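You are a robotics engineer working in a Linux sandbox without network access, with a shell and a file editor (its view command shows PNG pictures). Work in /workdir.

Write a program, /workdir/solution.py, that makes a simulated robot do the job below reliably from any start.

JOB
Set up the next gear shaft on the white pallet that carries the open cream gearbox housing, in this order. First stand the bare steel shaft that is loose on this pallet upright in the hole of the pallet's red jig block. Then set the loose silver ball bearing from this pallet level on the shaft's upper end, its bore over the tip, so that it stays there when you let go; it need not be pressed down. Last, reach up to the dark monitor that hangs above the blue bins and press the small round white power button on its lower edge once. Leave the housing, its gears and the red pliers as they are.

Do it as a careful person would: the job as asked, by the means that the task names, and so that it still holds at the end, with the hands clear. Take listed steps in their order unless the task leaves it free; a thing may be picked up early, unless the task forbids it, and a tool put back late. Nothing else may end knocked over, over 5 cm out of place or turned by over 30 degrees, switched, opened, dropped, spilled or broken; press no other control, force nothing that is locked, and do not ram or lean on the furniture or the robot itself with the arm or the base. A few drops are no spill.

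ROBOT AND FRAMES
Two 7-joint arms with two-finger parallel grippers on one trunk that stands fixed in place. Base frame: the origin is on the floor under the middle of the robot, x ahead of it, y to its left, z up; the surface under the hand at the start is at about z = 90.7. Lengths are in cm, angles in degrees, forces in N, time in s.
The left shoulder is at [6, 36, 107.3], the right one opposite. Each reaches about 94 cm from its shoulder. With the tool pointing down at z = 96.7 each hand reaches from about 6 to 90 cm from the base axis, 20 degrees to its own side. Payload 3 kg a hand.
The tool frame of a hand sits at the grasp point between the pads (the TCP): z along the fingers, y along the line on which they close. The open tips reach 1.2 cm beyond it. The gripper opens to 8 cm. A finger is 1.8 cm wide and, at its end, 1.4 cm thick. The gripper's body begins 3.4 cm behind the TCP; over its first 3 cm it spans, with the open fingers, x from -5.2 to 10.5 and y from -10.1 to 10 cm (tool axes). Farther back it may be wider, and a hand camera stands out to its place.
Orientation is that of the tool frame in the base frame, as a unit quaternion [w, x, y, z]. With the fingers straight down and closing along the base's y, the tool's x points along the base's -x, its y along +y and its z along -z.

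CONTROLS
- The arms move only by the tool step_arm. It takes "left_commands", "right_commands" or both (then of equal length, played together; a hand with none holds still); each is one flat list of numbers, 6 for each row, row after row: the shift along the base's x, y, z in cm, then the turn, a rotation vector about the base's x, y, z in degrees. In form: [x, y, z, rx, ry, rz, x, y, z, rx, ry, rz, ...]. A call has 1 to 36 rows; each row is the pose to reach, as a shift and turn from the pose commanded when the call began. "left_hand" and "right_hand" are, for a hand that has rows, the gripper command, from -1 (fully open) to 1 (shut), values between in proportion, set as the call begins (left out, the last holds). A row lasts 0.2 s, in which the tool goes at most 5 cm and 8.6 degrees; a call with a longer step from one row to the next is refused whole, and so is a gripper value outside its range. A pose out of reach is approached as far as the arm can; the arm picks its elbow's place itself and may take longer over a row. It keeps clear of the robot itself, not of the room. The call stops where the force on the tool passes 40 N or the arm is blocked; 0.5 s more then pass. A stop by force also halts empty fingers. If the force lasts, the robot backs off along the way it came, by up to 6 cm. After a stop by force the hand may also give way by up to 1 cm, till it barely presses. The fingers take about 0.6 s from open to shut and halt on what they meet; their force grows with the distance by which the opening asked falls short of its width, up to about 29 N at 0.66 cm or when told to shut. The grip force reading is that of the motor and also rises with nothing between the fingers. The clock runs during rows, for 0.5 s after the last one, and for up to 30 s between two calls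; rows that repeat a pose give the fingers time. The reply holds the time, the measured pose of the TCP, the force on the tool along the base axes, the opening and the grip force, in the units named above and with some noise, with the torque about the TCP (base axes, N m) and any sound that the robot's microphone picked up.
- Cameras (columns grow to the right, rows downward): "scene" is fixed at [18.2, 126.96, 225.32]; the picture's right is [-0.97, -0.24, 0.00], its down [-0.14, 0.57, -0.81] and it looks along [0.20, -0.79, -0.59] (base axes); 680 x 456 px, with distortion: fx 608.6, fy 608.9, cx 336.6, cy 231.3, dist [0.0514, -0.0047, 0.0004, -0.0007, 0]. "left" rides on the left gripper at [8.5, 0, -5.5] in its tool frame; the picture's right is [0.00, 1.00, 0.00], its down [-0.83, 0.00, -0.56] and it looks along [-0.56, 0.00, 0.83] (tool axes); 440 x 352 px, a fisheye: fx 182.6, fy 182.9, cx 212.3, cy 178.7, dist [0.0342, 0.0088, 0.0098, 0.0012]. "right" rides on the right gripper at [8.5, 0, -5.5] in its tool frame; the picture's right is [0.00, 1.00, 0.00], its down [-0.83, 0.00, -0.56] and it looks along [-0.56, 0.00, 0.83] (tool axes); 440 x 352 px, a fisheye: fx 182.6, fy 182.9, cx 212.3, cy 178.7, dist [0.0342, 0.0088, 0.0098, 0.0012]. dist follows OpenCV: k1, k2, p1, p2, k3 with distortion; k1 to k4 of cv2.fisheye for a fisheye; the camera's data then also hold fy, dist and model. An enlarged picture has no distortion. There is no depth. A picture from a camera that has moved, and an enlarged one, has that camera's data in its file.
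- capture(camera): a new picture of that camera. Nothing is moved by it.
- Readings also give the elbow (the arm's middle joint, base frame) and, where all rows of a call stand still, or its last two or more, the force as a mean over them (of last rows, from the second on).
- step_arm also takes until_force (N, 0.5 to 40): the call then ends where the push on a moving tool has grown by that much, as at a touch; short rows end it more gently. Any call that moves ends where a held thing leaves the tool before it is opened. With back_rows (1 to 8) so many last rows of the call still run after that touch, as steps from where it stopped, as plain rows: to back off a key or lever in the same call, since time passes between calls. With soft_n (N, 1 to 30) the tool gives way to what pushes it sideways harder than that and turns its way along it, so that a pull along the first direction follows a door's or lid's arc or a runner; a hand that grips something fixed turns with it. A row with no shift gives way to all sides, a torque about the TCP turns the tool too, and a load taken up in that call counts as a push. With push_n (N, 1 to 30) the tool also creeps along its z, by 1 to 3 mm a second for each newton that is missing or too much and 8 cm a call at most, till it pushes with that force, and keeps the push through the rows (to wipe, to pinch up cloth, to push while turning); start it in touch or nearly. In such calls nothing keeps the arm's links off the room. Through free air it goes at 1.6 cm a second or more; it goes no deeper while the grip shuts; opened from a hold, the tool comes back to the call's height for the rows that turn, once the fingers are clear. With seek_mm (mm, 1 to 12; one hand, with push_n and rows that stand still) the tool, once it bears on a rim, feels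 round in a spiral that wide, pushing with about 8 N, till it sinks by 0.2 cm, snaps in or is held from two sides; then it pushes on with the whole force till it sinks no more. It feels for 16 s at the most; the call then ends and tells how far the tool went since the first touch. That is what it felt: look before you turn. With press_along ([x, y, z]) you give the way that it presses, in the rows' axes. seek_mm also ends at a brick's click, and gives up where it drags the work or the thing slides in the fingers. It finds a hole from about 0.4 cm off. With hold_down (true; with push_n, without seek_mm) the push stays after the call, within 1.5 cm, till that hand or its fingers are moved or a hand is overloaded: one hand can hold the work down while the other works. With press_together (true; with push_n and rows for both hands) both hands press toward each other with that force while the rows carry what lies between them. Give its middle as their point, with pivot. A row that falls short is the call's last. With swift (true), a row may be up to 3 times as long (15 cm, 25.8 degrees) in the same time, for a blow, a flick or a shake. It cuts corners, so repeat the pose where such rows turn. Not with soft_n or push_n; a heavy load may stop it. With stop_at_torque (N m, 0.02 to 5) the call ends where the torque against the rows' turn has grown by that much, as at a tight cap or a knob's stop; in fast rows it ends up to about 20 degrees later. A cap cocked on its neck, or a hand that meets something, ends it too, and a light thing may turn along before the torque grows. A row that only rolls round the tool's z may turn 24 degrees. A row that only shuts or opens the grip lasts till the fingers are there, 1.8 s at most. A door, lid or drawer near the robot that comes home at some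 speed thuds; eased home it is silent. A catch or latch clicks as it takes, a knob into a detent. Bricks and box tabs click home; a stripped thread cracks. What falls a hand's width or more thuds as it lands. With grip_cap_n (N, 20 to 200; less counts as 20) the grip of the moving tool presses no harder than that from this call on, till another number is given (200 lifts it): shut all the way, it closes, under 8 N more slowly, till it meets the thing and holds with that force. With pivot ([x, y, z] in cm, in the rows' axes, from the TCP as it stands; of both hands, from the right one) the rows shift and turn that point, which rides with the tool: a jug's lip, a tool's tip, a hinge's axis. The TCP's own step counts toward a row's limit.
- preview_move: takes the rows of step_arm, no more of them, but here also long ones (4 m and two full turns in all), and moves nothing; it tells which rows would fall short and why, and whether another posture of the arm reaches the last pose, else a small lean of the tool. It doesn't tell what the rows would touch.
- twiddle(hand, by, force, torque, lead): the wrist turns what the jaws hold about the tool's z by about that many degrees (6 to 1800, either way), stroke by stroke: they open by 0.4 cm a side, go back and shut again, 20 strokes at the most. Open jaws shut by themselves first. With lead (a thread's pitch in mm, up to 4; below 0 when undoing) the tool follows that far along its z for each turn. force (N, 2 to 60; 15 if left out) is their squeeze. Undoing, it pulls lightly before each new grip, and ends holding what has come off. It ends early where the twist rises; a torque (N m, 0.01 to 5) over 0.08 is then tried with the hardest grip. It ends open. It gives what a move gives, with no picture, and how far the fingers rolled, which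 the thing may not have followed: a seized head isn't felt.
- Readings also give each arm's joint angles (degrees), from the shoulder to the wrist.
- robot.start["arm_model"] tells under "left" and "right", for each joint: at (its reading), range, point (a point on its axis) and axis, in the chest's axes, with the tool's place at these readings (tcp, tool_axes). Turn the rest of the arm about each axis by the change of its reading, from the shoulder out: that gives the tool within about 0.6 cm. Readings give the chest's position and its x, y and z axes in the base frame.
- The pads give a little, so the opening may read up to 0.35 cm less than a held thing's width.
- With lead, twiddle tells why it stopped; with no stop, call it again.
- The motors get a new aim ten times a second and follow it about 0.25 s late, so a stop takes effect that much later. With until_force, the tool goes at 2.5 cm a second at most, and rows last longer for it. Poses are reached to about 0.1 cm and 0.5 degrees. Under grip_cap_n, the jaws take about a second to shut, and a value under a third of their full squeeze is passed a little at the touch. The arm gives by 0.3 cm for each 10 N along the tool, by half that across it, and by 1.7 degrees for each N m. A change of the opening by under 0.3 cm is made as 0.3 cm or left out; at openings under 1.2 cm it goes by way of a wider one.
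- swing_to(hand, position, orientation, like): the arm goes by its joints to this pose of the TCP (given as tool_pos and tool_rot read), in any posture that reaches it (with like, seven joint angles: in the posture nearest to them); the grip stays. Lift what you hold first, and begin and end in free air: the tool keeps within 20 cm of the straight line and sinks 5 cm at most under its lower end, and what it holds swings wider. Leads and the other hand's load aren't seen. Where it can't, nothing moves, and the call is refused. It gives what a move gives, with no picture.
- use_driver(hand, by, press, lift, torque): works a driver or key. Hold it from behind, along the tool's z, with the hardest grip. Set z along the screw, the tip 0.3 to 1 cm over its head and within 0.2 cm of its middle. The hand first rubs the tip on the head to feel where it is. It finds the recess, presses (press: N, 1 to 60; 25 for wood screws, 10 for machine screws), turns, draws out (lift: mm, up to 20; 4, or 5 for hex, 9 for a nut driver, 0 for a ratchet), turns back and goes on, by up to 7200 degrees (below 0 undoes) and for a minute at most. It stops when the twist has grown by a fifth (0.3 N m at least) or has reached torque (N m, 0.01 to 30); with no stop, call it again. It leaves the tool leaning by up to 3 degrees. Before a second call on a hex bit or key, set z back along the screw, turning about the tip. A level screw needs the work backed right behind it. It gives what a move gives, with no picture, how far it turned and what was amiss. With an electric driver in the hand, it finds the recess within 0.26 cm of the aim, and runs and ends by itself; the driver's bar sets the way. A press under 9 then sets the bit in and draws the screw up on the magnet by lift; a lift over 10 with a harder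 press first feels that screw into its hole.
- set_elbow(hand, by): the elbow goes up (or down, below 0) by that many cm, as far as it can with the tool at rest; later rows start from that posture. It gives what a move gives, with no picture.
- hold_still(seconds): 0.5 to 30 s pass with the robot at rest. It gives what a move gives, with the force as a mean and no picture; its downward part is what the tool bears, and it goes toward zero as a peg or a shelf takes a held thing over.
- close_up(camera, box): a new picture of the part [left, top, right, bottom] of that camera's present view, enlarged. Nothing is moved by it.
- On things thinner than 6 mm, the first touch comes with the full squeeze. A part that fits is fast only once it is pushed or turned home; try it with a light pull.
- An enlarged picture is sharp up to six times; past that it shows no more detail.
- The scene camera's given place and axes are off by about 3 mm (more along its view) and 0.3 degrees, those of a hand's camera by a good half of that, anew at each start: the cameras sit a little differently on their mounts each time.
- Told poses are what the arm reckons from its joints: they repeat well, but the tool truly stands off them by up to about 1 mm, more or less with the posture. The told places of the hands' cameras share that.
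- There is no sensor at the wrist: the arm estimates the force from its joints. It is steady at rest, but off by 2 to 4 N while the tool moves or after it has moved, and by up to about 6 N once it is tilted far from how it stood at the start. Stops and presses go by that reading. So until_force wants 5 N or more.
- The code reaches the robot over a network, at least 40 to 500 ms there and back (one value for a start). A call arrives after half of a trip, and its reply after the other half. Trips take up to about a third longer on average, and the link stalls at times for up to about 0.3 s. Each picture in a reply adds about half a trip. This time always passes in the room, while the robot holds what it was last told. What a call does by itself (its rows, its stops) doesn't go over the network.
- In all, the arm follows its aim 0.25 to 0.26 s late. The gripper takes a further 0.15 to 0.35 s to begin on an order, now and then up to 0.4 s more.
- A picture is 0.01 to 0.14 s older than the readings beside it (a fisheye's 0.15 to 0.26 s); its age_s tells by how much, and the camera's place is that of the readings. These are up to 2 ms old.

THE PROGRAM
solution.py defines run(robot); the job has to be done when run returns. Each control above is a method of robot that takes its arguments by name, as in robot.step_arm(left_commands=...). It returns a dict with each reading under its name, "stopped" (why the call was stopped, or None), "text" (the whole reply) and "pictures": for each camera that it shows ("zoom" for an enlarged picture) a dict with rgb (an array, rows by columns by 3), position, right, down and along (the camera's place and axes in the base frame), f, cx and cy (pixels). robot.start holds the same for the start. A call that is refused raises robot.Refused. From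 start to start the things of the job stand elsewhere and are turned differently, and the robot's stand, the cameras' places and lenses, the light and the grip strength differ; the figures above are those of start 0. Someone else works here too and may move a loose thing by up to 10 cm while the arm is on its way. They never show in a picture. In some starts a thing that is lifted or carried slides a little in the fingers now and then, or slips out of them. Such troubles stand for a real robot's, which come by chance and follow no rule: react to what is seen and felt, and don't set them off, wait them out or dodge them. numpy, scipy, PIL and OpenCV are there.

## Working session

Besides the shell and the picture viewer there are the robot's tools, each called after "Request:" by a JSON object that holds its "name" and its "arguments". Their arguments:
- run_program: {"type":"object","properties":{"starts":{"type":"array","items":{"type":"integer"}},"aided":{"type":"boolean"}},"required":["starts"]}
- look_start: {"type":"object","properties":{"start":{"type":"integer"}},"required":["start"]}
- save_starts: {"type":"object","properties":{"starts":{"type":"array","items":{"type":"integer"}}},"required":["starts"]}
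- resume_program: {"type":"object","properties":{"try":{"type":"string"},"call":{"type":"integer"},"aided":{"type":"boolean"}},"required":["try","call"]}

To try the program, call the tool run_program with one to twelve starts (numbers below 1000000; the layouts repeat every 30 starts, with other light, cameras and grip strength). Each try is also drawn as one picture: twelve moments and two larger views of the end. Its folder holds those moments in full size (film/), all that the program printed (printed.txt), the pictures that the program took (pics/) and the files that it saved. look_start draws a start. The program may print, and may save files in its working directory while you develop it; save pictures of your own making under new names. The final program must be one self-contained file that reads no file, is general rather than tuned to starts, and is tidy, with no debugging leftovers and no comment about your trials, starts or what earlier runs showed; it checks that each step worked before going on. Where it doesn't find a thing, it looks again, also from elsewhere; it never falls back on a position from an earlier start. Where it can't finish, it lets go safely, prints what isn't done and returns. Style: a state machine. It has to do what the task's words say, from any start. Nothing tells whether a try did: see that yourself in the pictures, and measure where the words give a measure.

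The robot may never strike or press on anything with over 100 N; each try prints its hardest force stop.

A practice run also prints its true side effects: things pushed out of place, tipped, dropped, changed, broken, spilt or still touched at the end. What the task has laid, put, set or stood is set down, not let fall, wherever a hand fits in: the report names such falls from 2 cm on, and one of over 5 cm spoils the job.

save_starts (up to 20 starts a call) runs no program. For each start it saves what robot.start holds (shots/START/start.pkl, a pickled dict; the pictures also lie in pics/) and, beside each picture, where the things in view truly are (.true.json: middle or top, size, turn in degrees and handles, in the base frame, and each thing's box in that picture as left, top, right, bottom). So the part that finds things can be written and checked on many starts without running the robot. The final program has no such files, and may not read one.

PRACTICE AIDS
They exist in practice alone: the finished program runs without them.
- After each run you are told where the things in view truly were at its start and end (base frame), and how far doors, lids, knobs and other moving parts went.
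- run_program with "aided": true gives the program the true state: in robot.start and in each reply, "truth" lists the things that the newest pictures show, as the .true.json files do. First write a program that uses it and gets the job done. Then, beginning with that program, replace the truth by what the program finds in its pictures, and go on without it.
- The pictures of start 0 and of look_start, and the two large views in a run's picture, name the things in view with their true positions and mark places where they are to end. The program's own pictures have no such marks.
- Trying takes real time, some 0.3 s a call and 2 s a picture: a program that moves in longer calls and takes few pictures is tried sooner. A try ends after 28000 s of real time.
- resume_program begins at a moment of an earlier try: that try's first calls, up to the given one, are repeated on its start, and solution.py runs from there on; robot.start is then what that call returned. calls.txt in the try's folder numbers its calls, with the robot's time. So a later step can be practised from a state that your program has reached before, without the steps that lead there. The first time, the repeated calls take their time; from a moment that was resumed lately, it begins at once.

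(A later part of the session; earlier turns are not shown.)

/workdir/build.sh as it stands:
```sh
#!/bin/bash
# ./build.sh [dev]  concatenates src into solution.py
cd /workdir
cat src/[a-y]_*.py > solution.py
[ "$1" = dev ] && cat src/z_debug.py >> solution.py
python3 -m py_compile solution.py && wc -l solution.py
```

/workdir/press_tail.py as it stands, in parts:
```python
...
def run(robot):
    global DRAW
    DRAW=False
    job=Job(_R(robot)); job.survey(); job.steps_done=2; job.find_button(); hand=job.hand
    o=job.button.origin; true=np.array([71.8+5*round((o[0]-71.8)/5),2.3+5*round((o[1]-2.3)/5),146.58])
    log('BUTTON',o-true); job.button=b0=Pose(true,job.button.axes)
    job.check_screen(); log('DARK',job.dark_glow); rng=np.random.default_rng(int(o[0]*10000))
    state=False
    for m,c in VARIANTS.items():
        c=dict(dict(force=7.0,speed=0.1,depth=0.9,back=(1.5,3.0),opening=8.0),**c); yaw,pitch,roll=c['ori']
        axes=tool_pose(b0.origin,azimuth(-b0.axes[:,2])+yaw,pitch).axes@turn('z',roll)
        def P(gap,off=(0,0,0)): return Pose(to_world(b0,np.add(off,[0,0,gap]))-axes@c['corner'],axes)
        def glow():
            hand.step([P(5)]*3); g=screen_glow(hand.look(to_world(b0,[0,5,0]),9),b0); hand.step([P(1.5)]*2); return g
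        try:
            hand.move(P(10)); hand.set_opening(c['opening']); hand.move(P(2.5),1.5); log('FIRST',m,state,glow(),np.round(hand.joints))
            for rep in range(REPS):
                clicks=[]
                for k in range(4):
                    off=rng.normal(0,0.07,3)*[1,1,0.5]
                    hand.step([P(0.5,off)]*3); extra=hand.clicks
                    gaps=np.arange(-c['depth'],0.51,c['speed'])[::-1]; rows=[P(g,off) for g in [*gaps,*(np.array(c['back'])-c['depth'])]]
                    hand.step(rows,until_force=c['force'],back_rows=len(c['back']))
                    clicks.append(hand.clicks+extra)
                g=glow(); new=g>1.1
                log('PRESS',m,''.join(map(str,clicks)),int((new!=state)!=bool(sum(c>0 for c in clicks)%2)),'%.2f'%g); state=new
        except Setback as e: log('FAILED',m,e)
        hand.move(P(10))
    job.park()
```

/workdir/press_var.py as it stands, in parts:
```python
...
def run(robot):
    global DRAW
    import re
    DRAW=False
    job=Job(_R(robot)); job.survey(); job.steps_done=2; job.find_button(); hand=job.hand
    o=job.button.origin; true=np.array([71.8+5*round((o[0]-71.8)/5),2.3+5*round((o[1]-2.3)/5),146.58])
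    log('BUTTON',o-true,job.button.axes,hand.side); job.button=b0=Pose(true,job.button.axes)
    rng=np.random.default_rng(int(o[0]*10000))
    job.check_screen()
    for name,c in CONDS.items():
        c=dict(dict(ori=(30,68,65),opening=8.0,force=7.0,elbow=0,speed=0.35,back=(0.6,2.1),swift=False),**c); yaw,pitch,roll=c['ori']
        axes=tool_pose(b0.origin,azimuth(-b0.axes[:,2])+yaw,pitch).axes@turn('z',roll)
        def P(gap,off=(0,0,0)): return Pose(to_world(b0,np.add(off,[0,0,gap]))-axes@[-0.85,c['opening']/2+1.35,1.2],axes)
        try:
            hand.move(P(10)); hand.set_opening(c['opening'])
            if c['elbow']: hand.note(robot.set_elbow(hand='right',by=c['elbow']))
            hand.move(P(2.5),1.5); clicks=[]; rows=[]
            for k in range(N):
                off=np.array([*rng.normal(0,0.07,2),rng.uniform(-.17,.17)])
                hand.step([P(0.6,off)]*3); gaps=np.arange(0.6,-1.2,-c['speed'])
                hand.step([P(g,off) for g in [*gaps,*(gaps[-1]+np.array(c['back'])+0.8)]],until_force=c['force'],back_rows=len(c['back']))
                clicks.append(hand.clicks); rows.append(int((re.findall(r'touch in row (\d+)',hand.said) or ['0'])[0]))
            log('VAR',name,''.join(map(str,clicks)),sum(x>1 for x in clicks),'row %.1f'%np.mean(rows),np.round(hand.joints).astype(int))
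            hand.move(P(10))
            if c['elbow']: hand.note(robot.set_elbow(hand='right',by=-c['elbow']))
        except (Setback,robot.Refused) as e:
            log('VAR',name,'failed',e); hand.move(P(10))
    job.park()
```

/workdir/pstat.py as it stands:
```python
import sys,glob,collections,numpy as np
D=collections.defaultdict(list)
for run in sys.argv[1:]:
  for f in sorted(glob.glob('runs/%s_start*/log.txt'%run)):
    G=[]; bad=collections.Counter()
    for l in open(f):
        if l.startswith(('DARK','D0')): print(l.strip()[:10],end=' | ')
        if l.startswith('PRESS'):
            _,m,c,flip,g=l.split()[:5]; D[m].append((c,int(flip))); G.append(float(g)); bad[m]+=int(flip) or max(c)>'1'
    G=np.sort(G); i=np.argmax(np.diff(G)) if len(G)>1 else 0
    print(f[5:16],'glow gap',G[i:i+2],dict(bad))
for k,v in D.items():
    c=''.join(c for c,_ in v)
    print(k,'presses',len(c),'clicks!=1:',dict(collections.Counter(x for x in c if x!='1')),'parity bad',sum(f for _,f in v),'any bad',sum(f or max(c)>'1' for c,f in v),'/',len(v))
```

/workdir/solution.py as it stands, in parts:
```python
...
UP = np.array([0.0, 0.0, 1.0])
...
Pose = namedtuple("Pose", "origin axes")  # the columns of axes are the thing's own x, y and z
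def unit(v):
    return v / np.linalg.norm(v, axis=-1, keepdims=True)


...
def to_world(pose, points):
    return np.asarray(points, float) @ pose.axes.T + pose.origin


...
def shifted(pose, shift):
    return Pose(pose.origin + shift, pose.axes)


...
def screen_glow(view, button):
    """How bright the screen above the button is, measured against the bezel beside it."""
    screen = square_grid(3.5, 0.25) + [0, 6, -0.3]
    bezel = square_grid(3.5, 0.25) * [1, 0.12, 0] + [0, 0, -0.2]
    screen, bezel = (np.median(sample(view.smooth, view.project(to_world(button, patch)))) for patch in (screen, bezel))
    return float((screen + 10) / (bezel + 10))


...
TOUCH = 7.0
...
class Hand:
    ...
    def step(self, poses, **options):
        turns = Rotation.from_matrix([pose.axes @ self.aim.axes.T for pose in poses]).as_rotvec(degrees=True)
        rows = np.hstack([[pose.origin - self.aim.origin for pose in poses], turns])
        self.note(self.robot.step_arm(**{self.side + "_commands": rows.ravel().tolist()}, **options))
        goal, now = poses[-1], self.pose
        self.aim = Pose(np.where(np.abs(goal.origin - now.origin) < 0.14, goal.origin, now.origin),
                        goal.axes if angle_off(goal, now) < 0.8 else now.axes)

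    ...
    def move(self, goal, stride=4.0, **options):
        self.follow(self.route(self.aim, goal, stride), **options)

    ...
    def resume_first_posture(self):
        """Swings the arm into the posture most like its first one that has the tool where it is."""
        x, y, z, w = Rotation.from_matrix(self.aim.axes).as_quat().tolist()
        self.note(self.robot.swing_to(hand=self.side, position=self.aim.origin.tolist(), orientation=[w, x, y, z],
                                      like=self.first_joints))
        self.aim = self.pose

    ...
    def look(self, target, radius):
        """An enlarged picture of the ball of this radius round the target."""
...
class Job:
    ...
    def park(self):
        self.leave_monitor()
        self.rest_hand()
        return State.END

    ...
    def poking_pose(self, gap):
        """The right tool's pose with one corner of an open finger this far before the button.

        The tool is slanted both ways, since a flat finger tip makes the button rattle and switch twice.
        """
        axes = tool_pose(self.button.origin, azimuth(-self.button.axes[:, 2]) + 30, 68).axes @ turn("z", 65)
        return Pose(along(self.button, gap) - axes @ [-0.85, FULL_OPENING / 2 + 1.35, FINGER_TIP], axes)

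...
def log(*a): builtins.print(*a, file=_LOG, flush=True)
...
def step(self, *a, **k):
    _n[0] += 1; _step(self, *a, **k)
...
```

Request:
{"name": "run_program", "arguments": {"starts": [10,11]}}

```text
start 10: the program ran to its end; ended at 1651 s after 762 calls; force stops 0; side effects: none; picture: runs/031_start10/film.png
truly, at the start (base frame, cm): steel shaft middle [45.1, -15.4, 97.4], turned 119.0 degrees; near jig's hole top [56.7, -16.4, 92.8], turned -2.0 degrees; ball bearing middle [56.1, 4.6, 92.7], turned 121.0 degrees; mouth of the shaft's upper journal top [45.1, -15.4, 101.9], turned 119.0 degrees; monitor power button middle [72.0, -7.7, 146.6], slid to -0.0 (shut 0.0, open 0.2); oil bottle middle [78.2, -32.2, 126.3], turned -180.0 degrees; nut middle [84.7, -25.0, 124.7], turned 165.0 degrees; nut middle [84.8, -22.5, 124.7], turned 142.0 degrees; nut middle [84.8, -20.3, 124.7], turned 119.0 degrees; circlip middle [87.9, -44.2, 124.4], turned 170.0 degrees; nut middle [87.2, -25.1, 124.7], turned 73.0 degrees; nut middle [84.5, -18.2, 124.7], turned 96.0 degrees; nut middle [87.0, -22.7, 124.7], turned 50.0 degrees; circlip middle [87.8, -48.2, 124.4], turned 100.0 degrees; parts bin middle [86.9, -21.5, 129.4], turned 180.0 degrees; nut middle [87.1, -20.3, 124.7], turned 27.0 degrees
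truly, at the end (base frame, cm): steel shaft middle [45.1, -15.4, 97.4], turned 119.0 degrees; near jig's hole top [56.7, -16.4, 92.8], turned -2.0 degrees; ball bearing middle [56.1, 4.6, 92.7], turned 121.0 degrees; mouth of the shaft's upper journal top [45.1, -15.4, 101.9], turned 119.0 degrees; monitor power button middle [72.0, -7.7, 146.6], slid to -0.0 (shut 0.0, open 0.2); thumb screw middle [56.5, 54.3, 100.8], turned 180.0 degrees; input shaft middle [34.9, -14.3, 99.8], turned to -0.0 degrees (shut 0.0, open 360.0); small gear assembly middle [34.5, -14.3, 99.8], turned -180.0 degrees; gearbox cover middle [56.5, 64.1, 102.9], turned 180.0 degrees; oil bottle middle [78.2, -32.2, 126.3], turned -180.0 degrees; oil bottle cap middle [78.2, -32.2, 130.2], turned -180.0 degrees; track roller middle [58.6, -39.6, 88.0], turned to 0.0 degrees (shut 0.0, open 360.0); track roller middle [58.6, -35.1, 88.0], turned to 0.0 degrees (shut 0.0, open 360.0); track roller middle [58.6, -44.2, 88.0], turned to 0.0 degrees (shut 0.0, open 360.0); finished output shaft middle [56.4, 65.5, 99.8], turned to 0.0 degrees (shut 0.0, open 360.0); cross screwdriver middle [67.0, 38.0, 93.5], turned -172.0 degrees
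truly, parts that move: monitor power button slides from 0 (shut) to 2 (open) mm: -0 at the start, -0 to -0 on the way, -0 at the end; input shaft turns from 0 (shut) to 360 (open) degrees: -0 at the start, -0 to -0 on the way, -0 at the end; track roller turns from 0 (shut) to 360 (open) degrees: 0 at the start, 0 to 0 on the way, 0 at the end; track roller turns from 0 (shut) to 360 (open) degrees: 0 at the start, 0 to 0 on the way, 0 at the end; track roller turns from 0 (shut) to 360 (open) degrees: 0 at the start, 0 to 0 on the way, 0 at the end; track roller turns from 0 (shut) to 360 (open) degrees: 0 at the start, 0 to 0 on the way, 0 at the end; press ram slides from 0 (shut) to 61 (open) mm: -0 at the start, -0 to -0 on the way, -0 at the end; track roller turns from 0 (shut) to 360 (open) degrees: 0 at the start, 0 to 0 on the way, 0 at the end

start 11: the program ran to its end; ended at 1643 s after 762 calls; force stops 0; side effects: none; picture: runs/031_start11/film.png
truly, at the start (base frame, cm): steel shaft middle [55.7, -15.8, 97.4], turned 21.0 degrees; near jig's hole top [57.2, -1.1, 92.8], turned 180.0 degrees; ball bearing middle [61.5, 10.5, 92.7], turned -18.0 degrees; mouth of the shaft's upper journal top [55.7, -15.8, 101.9], turned 21.0 degrees; thumb screw middle [61.5, 59.3, 100.8], turned 180.0 degrees; parts bin middle [94.4, -41.0, 129.4], turned -180.0 degrees; 4 mm hex driver bit middle [84.4, 19.7, 108.2], turned -180.0 degrees; 5 mm hex driver bit middle [84.4, 18.1, 108.2], turned -180.0 degrees; parts bin middle [91.9, -16.5, 129.4], turned 180.0 degrees; cross screwdriver middle [72.0, 43.0, 93.5], turned -172.0 degrees; track roller middle [63.6, -34.6, 88.0], turned to 0.0 degrees (shut 0.0, open 360.0); track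 roller middle [63.6, -39.2, 88.0], turned to 0.0 degrees (shut 0.0, open 360.0); track roller middle [63.6, -30.1, 88.0], turned to 0.0 degrees (shut 0.0, open 360.0); gearbox cover middle [61.5, 69.1, 102.9], turned 180.0 degrees; track roller middle [63.6, -43.7, 88.0], turned to 0.0 degrees (shut 0.0, open 360.0); press ram middle [97.5, 51.5, 121.4], slid to -0.0 (shut 0.0, open 6.1)
truly, at the end (base frame, cm): steel shaft middle [55.7, -15.8, 97.4], turned 21.0 degrees; near jig's hole top [57.2, -1.1, 92.8], turned 180.0 degrees; ball bearing middle [61.5, 10.5, 92.7], turned -18.0 degrees; mouth of the shaft's upper journal top [55.7, -15.8, 101.9], turned 21.0 degrees; monitor power button middle [77.0, -2.7, 146.6], slid to -0.0 (shut 0.0, open 0.2); thumb screw middle [61.5, 59.3, 100.8], turned 180.0 degrees; track roller middle [31.0, -39.2, 88.0], turned to 0.0 degrees (shut 0.0, open 360.0); track roller middle [31.0, -34.6, 88.0], turned to 0.0 degrees (shut 0.0, open 360.0); input shaft middle [39.9, -9.3, 99.8], turned to -0.0 degrees (shut 0.0, open 360.0); small gear assembly middle [39.5, -9.3, 99.8], turned -180.0 degrees; track roller middle [31.0, -43.7, 88.0], turned to 0.0 degrees (shut 0.0, open 360.0); track roller middle [31.0, -30.1, 88.0], turned to 0.0 degrees (shut 0.0, open 360.0); track roller middle [31.0, -48.3, 88.0], turned to 0.0 degrees (shut 0.0, open 360.0); track roller middle [31.0, -25.5, 88.0], turned to 0.0 degrees (shut 0.0, open 360.0); track roller middle [31.0, 24.5, 88.0], turned to 0.0 degrees (shut 0.0, open 360.0); gearbox cover middle [41.4, -71.8, 102.9], turned -180.0 degrees
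truly, parts that move: track roller turns from 0 (shut) to 360 (open) degrees: 0 at the start, 0 to 0 on the way, 0 at the end; track roller turns from 0 (shut) to 360 (open) degrees: 0 at the start, 0 to 0 on the way, 0 at the end; track roller turns from 0 (shut) to 360 (open) degrees: 0 at the start, 0 to 0 on the way, 0 at the end; track roller turns from 0 (shut) to 360 (open) degrees: 0 at the start, 0 to 0 on the way, 0 at the end; press ram slides from 0 (shut) to 61 (open) mm: -0 at the start, -0 to -0 on the way, -0 at the end; track roller turns from 0 (shut) to 360 (open) degrees: 0 at the start, 0 to 0 on the way, 0 at the end; track roller turns from 0 (shut) to 360 (open) degrees: 0 at the start, 0 to 0 on the way, 0 at the end; input shaft turns from 0 (shut) to 360 (open) degrees: -0 at the start, -0 to -0 on the way, -0 at the end
```

```bash
cd /workdir; python3 pstat.py 031; grep -h "FIRST\|FAILED" runs/031*/log.txt
```

```text
DARK 0.341 | 031_start10 glow gap [0.45 1.15] {'in1': 16, 'in2': 10, 'outY': 6, 'outNear': 6}
DARK 0.340 | 031_start11 glow gap [0.58 1.32] {'in1': 10, 'in2': 10, 'outY': 4, 'outNear': 4}
in1 presses 128 clicks!=1: {'2': 25, '3': 1} parity bad 19 any bad 26 / 32
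in2 presses 128 clicks!=1: {'2': 21} parity bad 15 any bad 20 / 32
outY presses 128 clicks!=1: {'2': 2} parity bad 10 any bad 10 / 32
outNear presses 128 clicks!=1: {'2': 4} parity bad 10 any bad 10 / 32
FIRST in1 False 0.2799831032752991 [-78. -14.  89. 106. -12. -17.  61.]
FIRST in2 True 1.2458596229553223 [-90. -23.  99. 106.  -2. -31.  75.]
FIRST outY True 1.9579508304595947 [-66. -31.  74.  96.  16.  31.  87.]
FIRST outNear True 1.3867515325546265 [-73. -39.  78. 106.   7.   2.  97.]
FIRST in1 False 0.28233352303504944 [-112.  -22.  117.   86.  -40.  -12.   94.]
FIRST in2 False 0.25435611605644226 [-109.  -31.  116.   89.    1.  -25.   77.]
FIRST outY True 2.0031323432922363 [-88. -37.  91.  79.  25.  37.  86.]
FIRST outNear True 1.4568034410476685 [-89. -48.  89.  90.  27.   8.  86.]
```

```bash
cd /workdir; python3 - <<'E'
s=open('press_var.py').read()
a=s.index("    for name,c in CONDS")
s=s[:a]+'''    n=unit(np.array([-0.966,0.21,-0.15])); x=unit(np.cross(n,UP)); x=-x if x[1]>0 else x; job.button=b0=Pose(true,np.c_[x,np.cross(n,x),n])
    def P(gap,off=(0,0,0),d=(0,0)): return shifted(job.poking_pose(gap),b0.axes@(np.array(off,float)+[d[0]*gap,d[1]*gap,0]))
    hand.move(P(8)); hand.move(P(2.5),1.5); R={}
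    for k in range(N):
        for name,c in CONDS.items():
            c=dict(dict(d=(0,0),runup=0.6,speed=0.35),**c); d=c['d']
            off=np.array([*rng.normal(0,0.05,2),rng.uniform(-.17,.17)])
            if c['runup']>1: hand.step([P(c['runup']+g,off,d) for g in (1.5,1.5,1.5,1,.5,0,0,0)])
            else: hand.step([P(c['runup'],off,d)]*3)
            gaps=np.arange(c['runup'],-1.2,-c['speed'])
            hand.step([P(g,off,d) for g in [*gaps,*(gaps[-1]+np.array([1.5,3]))]],until_force=TOUCH,back_rows=2)
            R.setdefault(name,[]).append(hand.clicks)
    for name,clicks in R.items(): log('VAR',name,''.join(map(str,clicks)),sum(x>1 for x in clicks),np.round(hand.joints).astype(int))
    hand.move(P(10))
    job.park()
'''
open('press_dir.py','w').write(s)
E
./build.sh dev && cat press_dir.py >> solution.py && cat >> solution.py <<'E'
N=30
CONDS={'%+.1f%+.1f'%(u,v):dict(d=(u,v)) for u in (-.2,0,.2) for v in (-.2,0,.2)}
CONDS['long']=dict(runup=4.0)
E
```

```text
1277 solution.py
```

Request:
{"name": "run_program", "arguments": {"starts": [10,19]}}

```text
start 10: the program ran to its end; ended at 1392 s after 633 calls; force stops 0; side effects: none; picture: runs/032_start10/film.png
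truly, at the start (base frame, cm): steel shaft middle [45.1, -15.4, 97.4], turned 119.0 degrees; near jig's hole top [56.7, -16.4, 92.8], turned -2.0 degrees; ball bearing middle [56.1, 4.6, 92.7], turned 121.0 degrees; mouth of the shaft's upper journal top [45.1, -15.4, 101.9], turned 119.0 degrees; monitor power button middle [72.0, -7.7, 146.6], slid to -0.0 (shut 0.0, open 0.2); oil bottle middle [78.2, -32.2, 126.3], turned -180.0 degrees; nut middle [84.7, -25.0, 124.7], turned 165.0 degrees; nut middle [84.8, -22.5, 124.7], turned 142.0 degrees; nut middle [84.8, -20.3, 124.7], turned 119.0 degrees; circlip middle [87.9, -44.2, 124.4], turned 170.0 degrees; nut middle [87.2, -25.1, 124.7], turned 73.0 degrees; nut middle [84.5, -18.2, 124.7], turned 96.0 degrees; nut middle [87.0, -22.7, 124.7], turned 50.0 degrees; circlip middle [87.8, -48.2, 124.4], turned 100.0 degrees; parts bin middle [86.9, -21.5, 129.4], turned 180.0 degrees; nut middle [87.1, -20.3, 124.7], turned 27.0 degrees
truly, at the end (base frame, cm): steel shaft middle [45.1, -15.4, 97.4], turned 119.0 degrees; near jig's hole top [56.7, -16.4, 92.8], turned -2.0 degrees; ball bearing middle [56.1, 4.6, 92.7], turned 121.0 degrees; mouth of the shaft's upper journal top [45.1, -15.4, 101.9], turned 119.0 degrees; monitor power button middle [72.0, -7.7, 146.6], slid to -0.0 (shut 0.0, open 0.2); thumb screw middle [56.5, 54.3, 100.8], turned 180.0 degrees; input shaft middle [34.9, -14.3, 99.8], turned to -0.0 degrees (shut 0.0, open 360.0); small gear assembly middle [34.5, -14.3, 99.8], turned -180.0 degrees; gearbox cover middle [56.5, 64.1, 102.9], turned 180.0 degrees; oil bottle middle [78.2, -32.2, 126.3], turned -180.0 degrees; oil bottle cap middle [78.2, -32.2, 130.2], turned -180.0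 degrees; track roller middle [58.6, -39.6, 88.0], turned to 0.0 degrees (shut 0.0, open 360.0); track roller middle [58.6, -35.1, 88.0], turned to 0.0 degrees (shut 0.0, open 360.0); track roller middle [58.6, -44.2, 88.0], turned to 0.0 degrees (shut 0.0, open 360.0); finished output shaft middle [56.4, 65.5, 99.8], turned to 0.0 degrees (shut 0.0, open 360.0); cross screwdriver middle [67.0, 38.0, 93.5], turned -172.0 degrees
truly, parts that move: monitor power button slides from 0 (shut) to 2 (open) mm: -0 at the start, -0 to 1.5 on the way, -0 at the end; input shaft turns from 0 (shut) to 360 (open) degrees: -0 at the start, -0 to -0 on the way, -0 at the end; track roller turns from 0 (shut) to 360 (open) degrees: 0 at the start, 0 to 0 on the way, 0 at the end; track roller turns from 0 (shut) to 360 (open) degrees: 0 at the start, 0 to 0 on the way, 0 at the end; track roller turns from 0 (shut) to 360 (open) degrees: 0 at the start, 0 to 0 on the way, 0 at the end; track roller turns from 0 (shut) to 360 (open) degrees: 0 at the start, 0 to 0 on the way, 0 at the end; press ram slides from 0 (shut) to 61 (open) mm: -0 at the start, -0 to -0 on the way, -0 at the end; track roller turns from 0 (shut) to 360 (open) degrees: 0 at the start, 0 to 0 on the way, 0 at the end

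start 19: the program ran to its end; ended at 1253 s after 633 calls; force stops 0; side effects: none; picture: runs/032_start19/film.png
truly, at the start (base frame, cm): steel shaft middle [51.2, -20.9, 97.4], turned -14.0 degrees; near jig's hole top [60.4, -11.6, 92.8], turned -2.0 degrees; ball bearing middle [57.6, -0.6, 92.7], turned -130.0 degrees; mouth of the shaft's upper journal top [51.2, -20.9, 101.9], turned -14.0 degrees; thumb screw middle [61.5, 54.3, 100.8], turned 180.0 degrees; parts bin middle [91.9, -21.5, 129.4], turned 180.0 degrees; parts bin middle [94.4, -46.0, 129.4], turned -180.0 degrees; green acknowledge button middle [88.5, 21.4, 111.1], slid to -0.0 (shut 0.0, open 0.3); gearbox cover middle [61.5, 64.1, 102.9], turned 180.0 degrees; cross screwdriver middle [72.0, 38.0, 93.5], turned -172.0 degrees; input shaft middle [39.9, -14.3, 99.8], turned to -0.0 degrees (shut 0.0, open 360.0); small gear assembly middle [39.5, -14.3, 99.8], turned -180.0 degrees; 5 mm hex driver bit middle [84.4, 13.1, 108.2], turned -180.0 degrees; press ram middle [97.5, 46.5, 121.4], slid to -0.0 (shut 0.0, open 6.1); finished output shaft middle [61.4, 65.5, 99.8], turned to 0.0 degrees (shut 0.0, open 360.0); track roller middle [63.6, -35.1, 88.0], turned to 0.0 degrees (shut 0.0, open 360.0)
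truly, at the end (base frame, cm): steel shaft middle [51.2, -20.9, 97.4], turned -14.0 degrees; near jig's hole top [60.4, -11.6, 92.8], turned -2.0 degrees; ball bearing middle [57.6, -0.6, 92.7], turned -130.0 degrees; mouth of the shaft's upper journal top [51.2, -20.9, 101.9], turned -14.0 degrees; monitor power button middle [77.0, -7.7, 146.6], slid to -0.0 (shut 0.0, open 0.2); thumb screw middle [61.5, 54.3, 100.8], turned 180.0 degrees; input shaft middle [39.9, -14.3, 99.8], turned to -0.0 degrees (shut 0.0, open 360.0); small gear assembly middle [39.5, -14.3, 99.8], turned -180.0 degrees; track roller middle [31.0, -39.6, 88.0], turned to 0.0 degrees (shut 0.0, open 360.0); track roller middle [31.0, -35.1, 88.0], turned to 0.0 degrees (shut 0.0, open 360.0); track roller middle [31.0, -44.2, 88.0], turned to 0.0 degrees (shut 0.0, open 360.0); track roller middle [31.0, -30.5, 88.0], turned to 0.0 degrees (shut 0.0, open 360.0); gearbox cover middle [61.5, 64.1, 102.9], turned 180.0 degrees; track roller middle [31.0, -48.7, 88.0], turned to 0.0 degrees (shut 0.0, open 360.0); large gear assembly middle [39.5, -7.7, 99.8], turned -180.0 degrees; output shaft middle [39.4, -7.7, 99.8], turned to 0.0 degrees (shut 0.0, open 360.0)
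truly, parts that move: green acknowledge button slides from 0 (shut) to 3 (open) mm: -0 at the start, -0 to -0 on the way, -0 at the end; input shaft turns from 0 (shut) to 360 (open) degrees: -0 at the start, -0 to -0 on the way, -0 at the end; press ram slides from 0 (shut) to 61 (open) mm: -0 at the start, -0 to -0 on the way, -0 at the end; finished output shaft turns from 0 (shut) to 360 (open) degrees: 0 at the start, 0 to 0 on the way, 0 at the end; track roller turns from 0 (shut) to 360 (open) degrees: 0 at the start, 0 to 0 on the way, 0 at the end; track roller turns from 0 (shut) to 360 (open) degrees: 0 at the start, 0 to 0 on the way, 0 at the end; track roller turns from 0 (shut) to 360 (open) degrees: 0 at the start, 0 to 0 on the way, 0 at the end; track roller turns from 0 (shut) to 360 (open) degrees: 0 at the start, 0 to 0 on the way, 0 at the end
```

```bash
cd /workdir; grep "^VAR" runs/032_*/log.txt | cut -c10-
```

```text
start10/log.txt:VAR -0.2-0.2 111112112211431231211131122112 12 [-38 -13  58 106  15  14  61]
start10/log.txt:VAR -0.2+0.0 111111112322131122221111211222 13 [-38 -13  58 106  15  14  61]
start10/log.txt:VAR -0.2+0.2 212111111113111131112111112111 6 [-38 -13  58 106  15  14  61]
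start10/log.txt:VAR +0.0-0.2 111222334323113111313331442314 19 [-38 -13  58 106  15  14  61]
start10/log.txt:VAR +0.0+0.0 111113122214432233312333333422 22 [-38 -13  58 106  15  14  61]
start10/log.txt:VAR +0.0+0.2 121212222214122234332221432124 23 [-38 -13  58 106  15  14  61]
start10/log.txt:VAR +0.2-0.2 111434213324233332443342343323 26 [-38 -13  58 106  15  14  61]
start10/log.txt:VAR +0.2+0.0 121232222343442443334224333244 28 [-38 -13  58 106  15  14  61]
start10/log.txt:VAR +0.2+0.2 122343211434444442412433433234 26 [-38 -13  58 106  15  14  61]
start10/log.txt:VAR long 111123321144222222323222242212 23 [-38 -13  58 106  15  14  61]
start19/log.txt:VAR -0.2-0.2 111111111111111121111111211111 2 [ 24   2  -3  96 -13  15  79]
start19/log.txt:VAR -0.2+0.0 111111111111111111111111111111 0 [ 24   2  -3  96 -13  15  79]
start19/log.txt:VAR -0.2+0.2 111111111111111111111111111111 0 [ 24   2  -3  96 -13  15  79]
start19/log.txt:VAR +0.0-0.2 111111112112211111111111111111 3 [ 24   2  -3  96 -13  15  79]
start19/log.txt:VAR +0.0+0.0 111111111121111111111111111111 1 [ 24   2  -3  96 -13  15  79]
start19/log.txt:VAR +0.0+0.2 112111121111111111111111111111 2 [ 24   2  -3  96 -13  15  79]
start19/log.txt:VAR +0.2-0.2 112122122212211111111111112121 10 [ 24   2  -3  96 -13  15  79]
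start19/log.txt:VAR +0.2+0.0 111111122111121111111121111111 4 [ 24   2  -3  96 -13  15  79]
start19/log.txt:VAR +0.2+0.2 111111112111111111111112111111 2 [ 24   2  -3  96 -13  15  79]
start19/log.txt:VAR long 111111111111111111211111111111 1 [ 24   2  -3  96 -13  15  79]
```

```bash
cd /workdir; python3 - <<'E'
s=open('press_tail.py').read()
a=s.index("    state=False\n")
s=s[:a]+'''    state=False
    def P(gap,off=(0,0,0),d=(0,0)): return shifted(job.poking_pose(gap),b0.axes@(np.array(off,float)+[d[0]*(gap+.1),d[1]*(gap+.1),0]))
    def glow():
        hand.step([P(5)]*3); g=screen_glow(hand.look(to_world(b0,[0,5,0]),9),b0); hand.step([P(1.5)]*2); return g
    hand.move(P(8)); hand.move(P(2.5),1.5)
    for rep in range(REPS):
        for m,c in VARIANTS.items():
            c=dict(dict(force=7.0,speed=0.1),**c); d=c['d']; clicks=[]
            for k in range(4):
                off=rng.normal(0,0.07,3)*[1,1,0.5]
                hand.step([P(0.5,off,d)]*3); extra=hand.clicks
                rows=[P(g,off,d) for g in np.arange(0.5,-0.8,-c['speed'])]; rows+=[shifted(rows[-1],b*b0.axes[:,2]) for b in (1.5,3)]
                hand.step(rows,until_force=c['force'],back_rows=2)
                clicks.append(hand.clicks+extra)
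            g=glow(); new=g>1.1
            log('PRESS',m,''.join(map(str,clicks)),int((new!=state)!=bool(sum(c>0 for c in clicks)%2)),'%.2f'%g); state=new
    hand.move(P(10))
    job.park()
'''
open('press_tail.py','w').write(s)
E
./build.sh dev && cat press_tail.py >> solution.py && cat >> solution.py <<'E'
REPS=16
VARIANTS={'%+.1f%+.1f'%d:dict(d=d) for d in [(-.3,.2),(-.6,0),(-.6,.5),(-1,.4)]}
E
```

```text
1277 solution.py
```

Request:
{"name": "run_program", "arguments": {"starts": [10,5]}}

```text
start 10: the program ran to its end; ended at 1607 s after 737 calls; force stops 0; side effects: none; picture: runs/033_start10/film.png
truly, at the start (base frame, cm): steel shaft middle [45.1, -15.4, 97.4], turned 119.0 degrees; near jig's hole top [56.7, -16.4, 92.8], turned -2.0 degrees; ball bearing middle [56.1, 4.6, 92.7], turned 121.0 degrees; mouth of the shaft's upper journal top [45.1, -15.4, 101.9], turned 119.0 degrees; monitor power button middle [72.0, -7.7, 146.6], slid to -0.0 (shut 0.0, open 0.2); oil bottle middle [78.2, -32.2, 126.3], turned -180.0 degrees; nut middle [84.7, -25.0, 124.7], turned 165.0 degrees; nut middle [84.8, -22.5, 124.7], turned 142.0 degrees; nut middle [84.8, -20.3, 124.7], turned 119.0 degrees; circlip middle [87.9, -44.2, 124.4], turned 170.0 degrees; nut middle [87.2, -25.1, 124.7], turned 73.0 degrees; nut middle [84.5, -18.2, 124.7], turned 96.0 degrees; nut middle [87.0, -22.7, 124.7], turned 50.0 degrees; circlip middle [87.8, -48.2, 124.4], turned 100.0 degrees; parts bin middle [86.9, -21.5, 129.4], turned 180.0 degrees; nut middle [87.1, -20.3, 124.7], turned 27.0 degrees
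truly, at the end (base frame, cm): steel shaft middle [45.1, -15.4, 97.4], turned 119.0 degrees; near jig's hole top [56.7, -16.4, 92.8], turned -2.0 degrees; ball bearing middle [56.1, 4.6, 92.7], turned 121.0 degrees; mouth of the shaft's upper journal top [45.1, -15.4, 101.9], turned 119.0 degrees; monitor power button middle [72.0, -7.7, 146.6], slid to -0.0 (shut 0.0, open 0.2); thumb screw middle [56.5, 54.3, 100.8], turned 180.0 degrees; input shaft middle [34.9, -14.3, 99.8], turned to -0.0 degrees (shut 0.0, open 360.0); small gear assembly middle [34.5, -14.3, 99.8], turned -180.0 degrees; gearbox cover middle [56.5, 64.1, 102.9], turned 180.0 degrees; oil bottle middle [78.2, -32.2, 126.3], turned -180.0 degrees; oil bottle cap middle [78.2, -32.2, 130.2], turned -180.0 degrees; track roller middle [58.6, -39.6, 88.0], turned to 0.0 degrees (shut 0.0, open 360.0); track roller middle [58.6, -35.1, 88.0], turned to 0.0 degrees (shut 0.0, open 360.0); track roller middle [58.6, -44.2, 88.0], turned to 0.0 degrees (shut 0.0, open 360.0); finished output shaft middle [56.4, 65.5, 99.8], turned to 0.0 degrees (shut 0.0, open 360.0); cross screwdriver middle [67.0, 38.0, 93.5], turned -172.0 degrees
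truly, parts that move: monitor power button slides from 0 (shut) to 2 (open) mm: -0 at the start, -0 to 1.5 on the way, -0 at the end; input shaft turns from 0 (shut) to 360 (open) degrees: -0 at the start, -0 to -0 on the way, -0 at the end; track roller turns from 0 (shut) to 360 (open) degrees: 0 at the start, 0 to 0 on the way, 0 at the end; track roller turns from 0 (shut) to 360 (open) degrees: 0 at the start, 0 to 0 on the way, 0 at the end; track roller turns from 0 (shut) to 360 (open) degrees: 0 at the start, 0 to 0 on the way, 0 at the end; track roller turns from 0 (shut) to 360 (open) degrees: 0 at the start, 0 to 0 on the way, 0 at the end; press ram slides from 0 (shut) to 61 (open) mm: -0 at the start, -0 to -0 on the way, -0 at the end; track roller turns from 0 (shut) to 360 (open) degrees: 0 at the start, 0 to 0 on the way, 0 at the end

start 5: the program ran to its end; ended at 1686 s after 737 calls; force stops 0; side effects: none; picture: runs/033_start5/film.png
truly, at the start (base frame, cm): steel shaft middle [57.6, -10.7, 97.4], turned -18.0 degrees; near jig's hole top [64.7, 1.7, 92.8], turned 1.0 degrees; ball bearing middle [64.0, 14.4, 92.7], turned 177.0 degrees; mouth of the shaft's upper journal top [57.6, -10.7, 101.9], turned -18.0 degrees; oil bottle middle [88.2, -27.2, 126.3], turned -180.0 degrees; thumb screw middle [66.5, 59.3, 100.8], turned 180.0 degrees; 4 mm hex driver bit middle [89.4, 19.7, 108.2], turned -180.0 degrees; input shaft middle [44.9, -9.3, 99.8], turned to -0.0 degrees (shut 0.0, open 360.0); small gear assembly middle [44.5, -9.3, 99.8], turned -180.0 degrees; 5 mm hex driver bit middle [89.4, 18.1, 108.2], turned -180.0 degrees; parts bin middle [99.4, -41.0, 129.4], turned -180.0 degrees; cross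 screwdriver middle [77.0, 43.0, 93.5], turned -172.0 degrees; track roller middle [68.6, -34.6, 88.0], turned to 0.0 degrees (shut 0.0, open 360.0); track roller middle [68.6, -39.2, 88.0], turned to 0.0 degrees (shut 0.0, open 360.0); track roller middle [68.6, -30.1, 88.0], turned to 0.0 degrees (shut 0.0, open 360.0); gearbox cover middle [66.5, 69.1, 102.9], turned 180.0 degrees
truly, at the end (base frame, cm): steel shaft middle [57.6, -10.7, 97.4], turned -18.0 degrees; near jig's hole top [64.7, 1.7, 92.8], turned 1.0 degrees; ball bearing middle [64.0, 14.4, 92.7], turned 177.0 degrees; mouth of the shaft's upper journal top [57.6, -10.7, 101.9], turned -18.0 degrees; monitor power button middle [82.0, -2.7, 146.6], slid to -0.0 (shut 0.0, open 0.2); track roller middle [36.0, -39.2, 88.0], turned to 0.0 degrees (shut 0.0, open 360.0); track roller middle [36.0, -34.6, 88.0], turned to 0.0 degrees (shut 0.0, open 360.0); track roller middle [36.0, -43.7, 88.0], turned to 0.0 degrees (shut 0.0, open 360.0); track roller middle [36.0, -30.1, 88.0], turned to 0.0 degrees (shut 0.0, open 360.0); track roller middle [36.0, -48.3, 88.0], turned to 0.0 degrees (shut 0.0, open 360.0); small gear assembly middle [44.5, -9.3, 99.8], turned -180.0 degrees; input shaft middle [44.9, -9.3, 99.8], turned to -0.0 degrees (shut 0.0, open 360.0); track roller middle [36.0, -25.5, 88.0], turned to 0.0 degrees (shut 0.0, open 360.0); thumb screw middle [66.5, 59.3, 100.8], turned 180.0 degrees; track roller middle [36.0, 24.5, 88.0], turned to 0.0 degrees (shut 0.0, open 360.0); track roller middle [36.0, -52.8, 88.0], turned to 0.0 degrees (shut 0.0, open 360.0)
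truly, parts that move: input shaft turns from 0 (shut) to 360 (open) degrees: -0 at the start, -0 to -0 on the way, -0 at the end; track roller turns from 0 (shut) to 360 (open) degrees: 0 at the start, 0 to 0 on the way, 0 at the end; track roller turns from 0 (shut) to 360 (open) degrees: 0 at the start, 0 to 0 on the way, 0 at the end; track roller turns from 0 (shut) to 360 (open) degrees: 0 at the start, 0 to 0 on the way, 0 at the end; track roller turns from 0 (shut) to 360 (open) degrees: 0 at the start, 0 to 0 on the way, 0 at the end; track roller turns from 0 (shut) to 360 (open) degrees: 0 at the start, 0 to 0 on the way, 0 at the end; track roller turns from 0 (shut) to 360 (open) degrees: 0 at the start, 0 to 0 on the way, 0 at the end; track roller turns from 0 (shut) to 360 (open) degrees: 0 at the start, 0 to 0 on the way, 0 at the end
```

```bash
cd /workdir; python3 pstat.py 033
```

```text
DARK 0.341 | 033_start10 glow gap [0.73 1.39] {'-0.3+0.2': 15, '-0.6+0.0': 15, '-0.6+0.5': 16, '-1.0+0.4': 16}
DARK 0.339 | 033_start5/ glow gap [0.5  1.57] {'-0.3+0.2': 6, '-0.6+0.0': 6, '-0.6+0.5': 16, '-1.0+0.4': 16}
-0.3+0.2 presses 128 clicks!=1: {'2': 16} parity bad 16 any bad 21 / 32
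-0.6+0.0 presses 128 clicks!=1: {'2': 21, '3': 2, '4': 2} parity bad 14 any bad 21 / 32
-0.6+0.5 presses 128 clicks!=1: {'2': 48, '3': 5, '0': 1, '4': 1} parity bad 20 any bad 32 / 32
-1.0+0.4 presses 128 clicks!=1: {'4': 10, '2': 54, '3': 42} parity bad 19 any bad 32 / 32
```

```bash
cd /workdir; python3 - <<'E'
s=open('press_tail.py').read()
s=s.replace("    hand.move(P(8)); hand.move(P(2.5),1.5)\n","    hand.move(P(8)); hand.move(P(5),1.5); hand.first_joints=list(hand.joints); log('FIRST',np.round(hand.joints)); hand.move(P(2.5),1.5)\n")
s=s.replace("hand.step([P(5)]*3); g=","hand.step([P(5)]*3)\n        if np.abs(np.subtract(hand.joints,hand.first_joints)).max()>5: hand.resume_first_posture()\n        g=")
open('press_tail.py','w').write(s)
E
./build.sh dev && cat press_tail.py >> solution.py && cat >> solution.py <<'E'
REPS=12
VARIANTS={'%+.2f%+.2f'%d:dict(d=d) for d in [(0,0),(.25,0),(-.25,0),(0,.25),(0,-.25)]}
E
python3 -m py_compile solution.py
```

```text
1277 solution.py
```

Request:
{"name": "run_program", "arguments": {"starts": [10,11,5]}}

```text
start 10: the program ran to its end; ended at 1518 s after 704 calls; force stops 0; side effects: none; picture: runs/034_start10/film.png
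truly, at the start (base frame, cm): steel shaft middle [45.1, -15.4, 97.4], turned 119.0 degrees; near jig's hole top [56.7, -16.4, 92.8], turned -2.0 degrees; ball bearing middle [56.1, 4.6, 92.7], turned 121.0 degrees; mouth of the shaft's upper journal top [45.1, -15.4, 101.9], turned 119.0 degrees; monitor power button middle [72.0, -7.7, 146.6], slid to -0.0 (shut 0.0, open 0.2); oil bottle middle [78.2, -32.2, 126.3], turned -180.0 degrees; nut middle [84.7, -25.0, 124.7], turned 165.0 degrees; nut middle [84.8, -22.5, 124.7], turned 142.0 degrees; nut middle [84.8, -20.3, 124.7], turned 119.0 degrees; circlip middle [87.9, -44.2, 124.4], turned 170.0 degrees; nut middle [87.2, -25.1, 124.7], turned 73.0 degrees; nut middle [84.5, -18.2, 124.7], turned 96.0 degrees; nut middle [87.0, -22.7, 124.7], turned 50.0 degrees; circlip middle [87.8, -48.2, 124.4], turned 100.0 degrees; parts bin middle [86.9, -21.5, 129.4], turned 180.0 degrees; nut middle [87.1, -20.3, 124.7], turned 27.0 degrees
truly, at the end (base frame, cm): steel shaft middle [45.1, -15.4, 97.4], turned 119.0 degrees; near jig's hole top [56.7, -16.4, 92.8], turned -2.0 degrees; ball bearing middle [56.1, 4.6, 92.7], turned 121.0 degrees; mouth of the shaft's upper journal top [45.1, -15.4, 101.9], turned 119.0 degrees; monitor power button middle [72.0, -7.7, 146.6], slid to -0.0 (shut 0.0, open 0.2); thumb screw middle [56.5, 54.3, 100.8], turned 180.0 degrees; input shaft middle [34.9, -14.3, 99.8], turned to -0.0 degrees (shut 0.0, open 360.0); small gear assembly middle [34.5, -14.3, 99.8], turned -180.0 degrees; gearbox cover middle [56.5, 64.1, 102.9], turned 180.0 degrees; oil bottle middle [78.2, -32.2, 126.3], turned -180.0 degrees; oil bottle cap middle [78.2, -32.2, 130.2], turned -180.0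 degrees; track roller middle [58.6, -39.6, 88.0], turned to 0.0 degrees (shut 0.0, open 360.0); track roller middle [58.6, -35.1, 88.0], turned to 0.0 degrees (shut 0.0, open 360.0); track roller middle [58.6, -44.2, 88.0], turned to 0.0 degrees (shut 0.0, open 360.0); finished output shaft middle [56.4, 65.5, 99.8], turned to 0.0 degrees (shut 0.0, open 360.0); cross screwdriver middle [67.0, 38.0, 93.5], turned -172.0 degrees
truly, parts that move: monitor power button slides from 0 (shut) to 2 (open) mm: -0 at the start, -0 to -0 on the way, -0 at the end; input shaft turns from 0 (shut) to 360 (open) degrees: -0 at the start, -0 to -0 on the way, -0 at the end; track roller turns from 0 (shut) to 360 (open) degrees: 0 at the start, 0 to 0 on the way, 0 at the end; track roller turns from 0 (shut) to 360 (open) degrees: 0 at the start, 0 to 0 on the way, 0 at the end; track roller turns from 0 (shut) to 360 (open) degrees: 0 at the start, 0 to 0 on the way, 0 at the end; track roller turns from 0 (shut) to 360 (open) degrees: 0 at the start, 0 to 0 on the way, 0 at the end; press ram slides from 0 (shut) to 61 (open) mm: -0 at the start, -0 to -0 on the way, -0 at the end; track roller turns from 0 (shut) to 360 (open) degrees: 0 at the start, 0 to 0 on the way, 0 at the end

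start 11: the program ran to its end; ended at 1569 s after 745 calls; force stops 0; side effects: none; picture: runs/034_start11/film.png
truly, at the start (base frame, cm): steel shaft middle [55.7, -15.8, 97.4], turned 21.0 degrees; near jig's hole top [57.2, -1.1, 92.8], turned 180.0 degrees; ball bearing middle [61.5, 10.5, 92.7], turned -18.0 degrees; mouth of the shaft's upper journal top [55.7, -15.8, 101.9], turned 21.0 degrees; thumb screw middle [61.5, 59.3, 100.8], turned 180.0 degrees; parts bin middle [94.4, -41.0, 129.4], turned -180.0 degrees; 4 mm hex driver bit middle [84.4, 19.7, 108.2], turned -180.0 degrees; 5 mm hex driver bit middle [84.4, 18.1, 108.2], turned -180.0 degrees; parts bin middle [91.9, -16.5, 129.4], turned 180.0 degrees; cross screwdriver middle [72.0, 43.0, 93.5], turned -172.0 degrees; track roller middle [63.6, -34.6, 88.0], turned to 0.0 degrees (shut 0.0, open 360.0); track roller middle [63.6, -39.2, 88.0], turned to 0.0 degrees (shut 0.0, open 360.0); track roller middle [63.6, -30.1, 88.0], turned to 0.0 degrees (shut 0.0, open 360.0); gearbox cover middle [61.5, 69.1, 102.9], turned 180.0 degrees; track roller middle [63.6, -43.7, 88.0], turned to 0.0 degrees (shut 0.0, open 360.0); press ram middle [97.5, 51.5, 121.4], slid to -0.0 (shut 0.0, open 6.1)
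truly, at the end (base frame, cm): steel shaft middle [55.7, -15.8, 97.4], turned 21.0 degrees; near jig's hole top [57.2, -1.1, 92.8], turned 180.0 degrees; ball bearing middle [61.5, 10.5, 92.7], turned -18.0 degrees; mouth of the shaft's upper journal top [55.7, -15.8, 101.9], turned 21.0 degrees; monitor power button middle [77.0, -2.7, 146.6], slid to -0.0 (shut 0.0, open 0.2); thumb screw middle [61.5, 59.3, 100.8], turned 180.0 degrees; track roller middle [31.0, -39.2, 88.0], turned to 0.0 degrees (shut 0.0, open 360.0); track roller middle [31.0, -34.6, 88.0], turned to 0.0 degrees (shut 0.0, open 360.0); input shaft middle [39.9, -9.3, 99.8], turned to -0.0 degrees (shut 0.0, open 360.0); small gear assembly middle [39.5, -9.3, 99.8], turned -180.0 degrees; track roller middle [31.0, -43.7, 88.0], turned to 0.0 degrees (shut 0.0, open 360.0); track roller middle [31.0, -30.1, 88.0], turned to 0.0 degrees (shut 0.0, open 360.0); track roller middle [31.0, -48.3, 88.0], turned to 0.0 degrees (shut 0.0, open 360.0); track roller middle [31.0, -25.5, 88.0], turned to 0.0 degrees (shut 0.0, open 360.0); track roller middle [31.0, 24.5, 88.0], turned to 0.0 degrees (shut 0.0, open 360.0); gearbox cover middle [41.4, -71.8, 102.9], turned -180.0 degrees
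truly, parts that move: track roller turns from 0 (shut) to 360 (open) degrees: 0 at the start, 0 to 0 on the way, 0 at the end; track roller turns from 0 (shut) to 360 (open) degrees: 0 at the start, 0 to 0 on the way, 0 at the end; track roller turns from 0 (shut) to 360 (open) degrees: 0 at the start, 0 to 0 on the way, 0 at the end; track roller turns from 0 (shut) to 360 (open) degrees: 0 at the start, 0 to 0 on the way, 0 at the end; press ram slides from 0 (shut) to 61 (open) mm: -0 at the start, -0 to -0 on the way, -0 at the end; track roller turns from 0 (shut) to 360 (open) degrees: 0 at the start, 0 to 0 on the way, 0 at the end; track roller turns from 0 (shut) to 360 (open) degrees: 0 at the start, 0 to 0 on the way, 0 at the end; input shaft turns from 0 (shut) to 360 (open) degrees: -0 at the start, -0 to -0 on the way, -0 at the end

start 5: the program ran to its end; ended at 1613 s after 753 calls; force stops 0; side effects: none; picture: runs/034_start5/film.png
truly, at the start (base frame, cm): steel shaft middle [57.6, -10.7, 97.4], turned -18.0 degrees; near jig's hole top [64.7, 1.7, 92.8], turned 1.0 degrees; ball bearing middle [64.0, 14.4, 92.7], turned 177.0 degrees; mouth of the shaft's upper journal top [57.6, -10.7, 101.9], turned -18.0 degrees; oil bottle middle [88.2, -27.2, 126.3], turned -180.0 degrees; thumb screw middle [66.5, 59.3, 100.8], turned 180.0 degrees; 4 mm hex driver bit middle [89.4, 19.7, 108.2], turned -180.0 degrees; input shaft middle [44.9, -9.3, 99.8], turned to -0.0 degrees (shut 0.0, open 360.0); small gear assembly middle [44.5, -9.3, 99.8], turned -180.0 degrees; 5 mm hex driver bit middle [89.4, 18.1, 108.2], turned -180.0 degrees; parts bin middle [99.4, -41.0, 129.4], turned -180.0 degrees; cross screwdriver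 middle [77.0, 43.0, 93.5], turned -172.0 degrees; track roller middle [68.6, -34.6, 88.0], turned to 0.0 degrees (shut 0.0, open 360.0); track roller middle [68.6, -39.2, 88.0], turned to 0.0 degrees (shut 0.0, open 360.0); track roller middle [68.6, -30.1, 88.0], turned to 0.0 degrees (shut 0.0, open 360.0); gearbox cover middle [66.5, 69.1, 102.9], turned 180.0 degrees
truly, at the end (base frame, cm): steel shaft middle [57.6, -10.7, 97.4], turned -18.0 degrees; near jig's hole top [64.7, 1.7, 92.8], turned 1.0 degrees; ball bearing middle [64.0, 14.4, 92.7], turned 177.0 degrees; mouth of the shaft's upper journal top [57.6, -10.7, 101.9], turned -18.0 degrees; monitor power button middle [82.0, -2.7, 146.6], slid to -0.0 (shut 0.0, open 0.2); track roller middle [36.0, -39.2, 88.0], turned to 0.0 degrees (shut 0.0, open 360.0); track roller middle [36.0, -34.6, 88.0], turned to 0.0 degrees (shut 0.0, open 360.0); track roller middle [36.0, -43.7, 88.0], turned to 0.0 degrees (shut 0.0, open 360.0); track roller middle [36.0, -30.1, 88.0], turned to 0.0 degrees (shut 0.0, open 360.0); track roller middle [36.0, -48.3, 88.0], turned to 0.0 degrees (shut 0.0, open 360.0); small gear assembly middle [44.5, -9.3, 99.8], turned -180.0 degrees; input shaft middle [44.9, -9.3, 99.8], turned to -0.0 degrees (shut 0.0, open 360.0); track roller middle [36.0, -25.5, 88.0], turned to 0.0 degrees (shut 0.0, open 360.0); thumb screw middle [66.5, 59.3, 100.8], turned 180.0 degrees; track roller middle [36.0, 24.5, 88.0], turned to 0.0 degrees (shut 0.0, open 360.0); track roller middle [36.0, -52.8, 88.0], turned to 0.0 degrees (shut 0.0, open 360.0)
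truly, parts that move: input shaft turns from 0 (shut) to 360 (open) degrees: -0 at the start, -0 to -0 on the way, -0 at the end; track roller turns from 0 (shut) to 360 (open) degrees: 0 at the start, 0 to 0 on the way, 0 at the end; track roller turns from 0 (shut) to 360 (open) degrees: 0 at the start, 0 to 0 on the way, 0 at the end; track roller turns from 0 (shut) to 360 (open) degrees: 0 at the start, 0 to 0 on the way, 0 at the end; track roller turns from 0 (shut) to 360 (open) degrees: 0 at the start, 0 to 0 on the way, 0 at the end; track roller turns from 0 (shut) to 360 (open) degrees: 0 at the start, 0 to 0 on the way, 0 at the end; track roller turns from 0 (shut) to 360 (open) degrees: 0 at the start, 0 to 0 on the way, 0 at the end; track roller turns from 0 (shut) to 360 (open) degrees: 0 at the start, 0 to 0 on the way, 0 at the end
```

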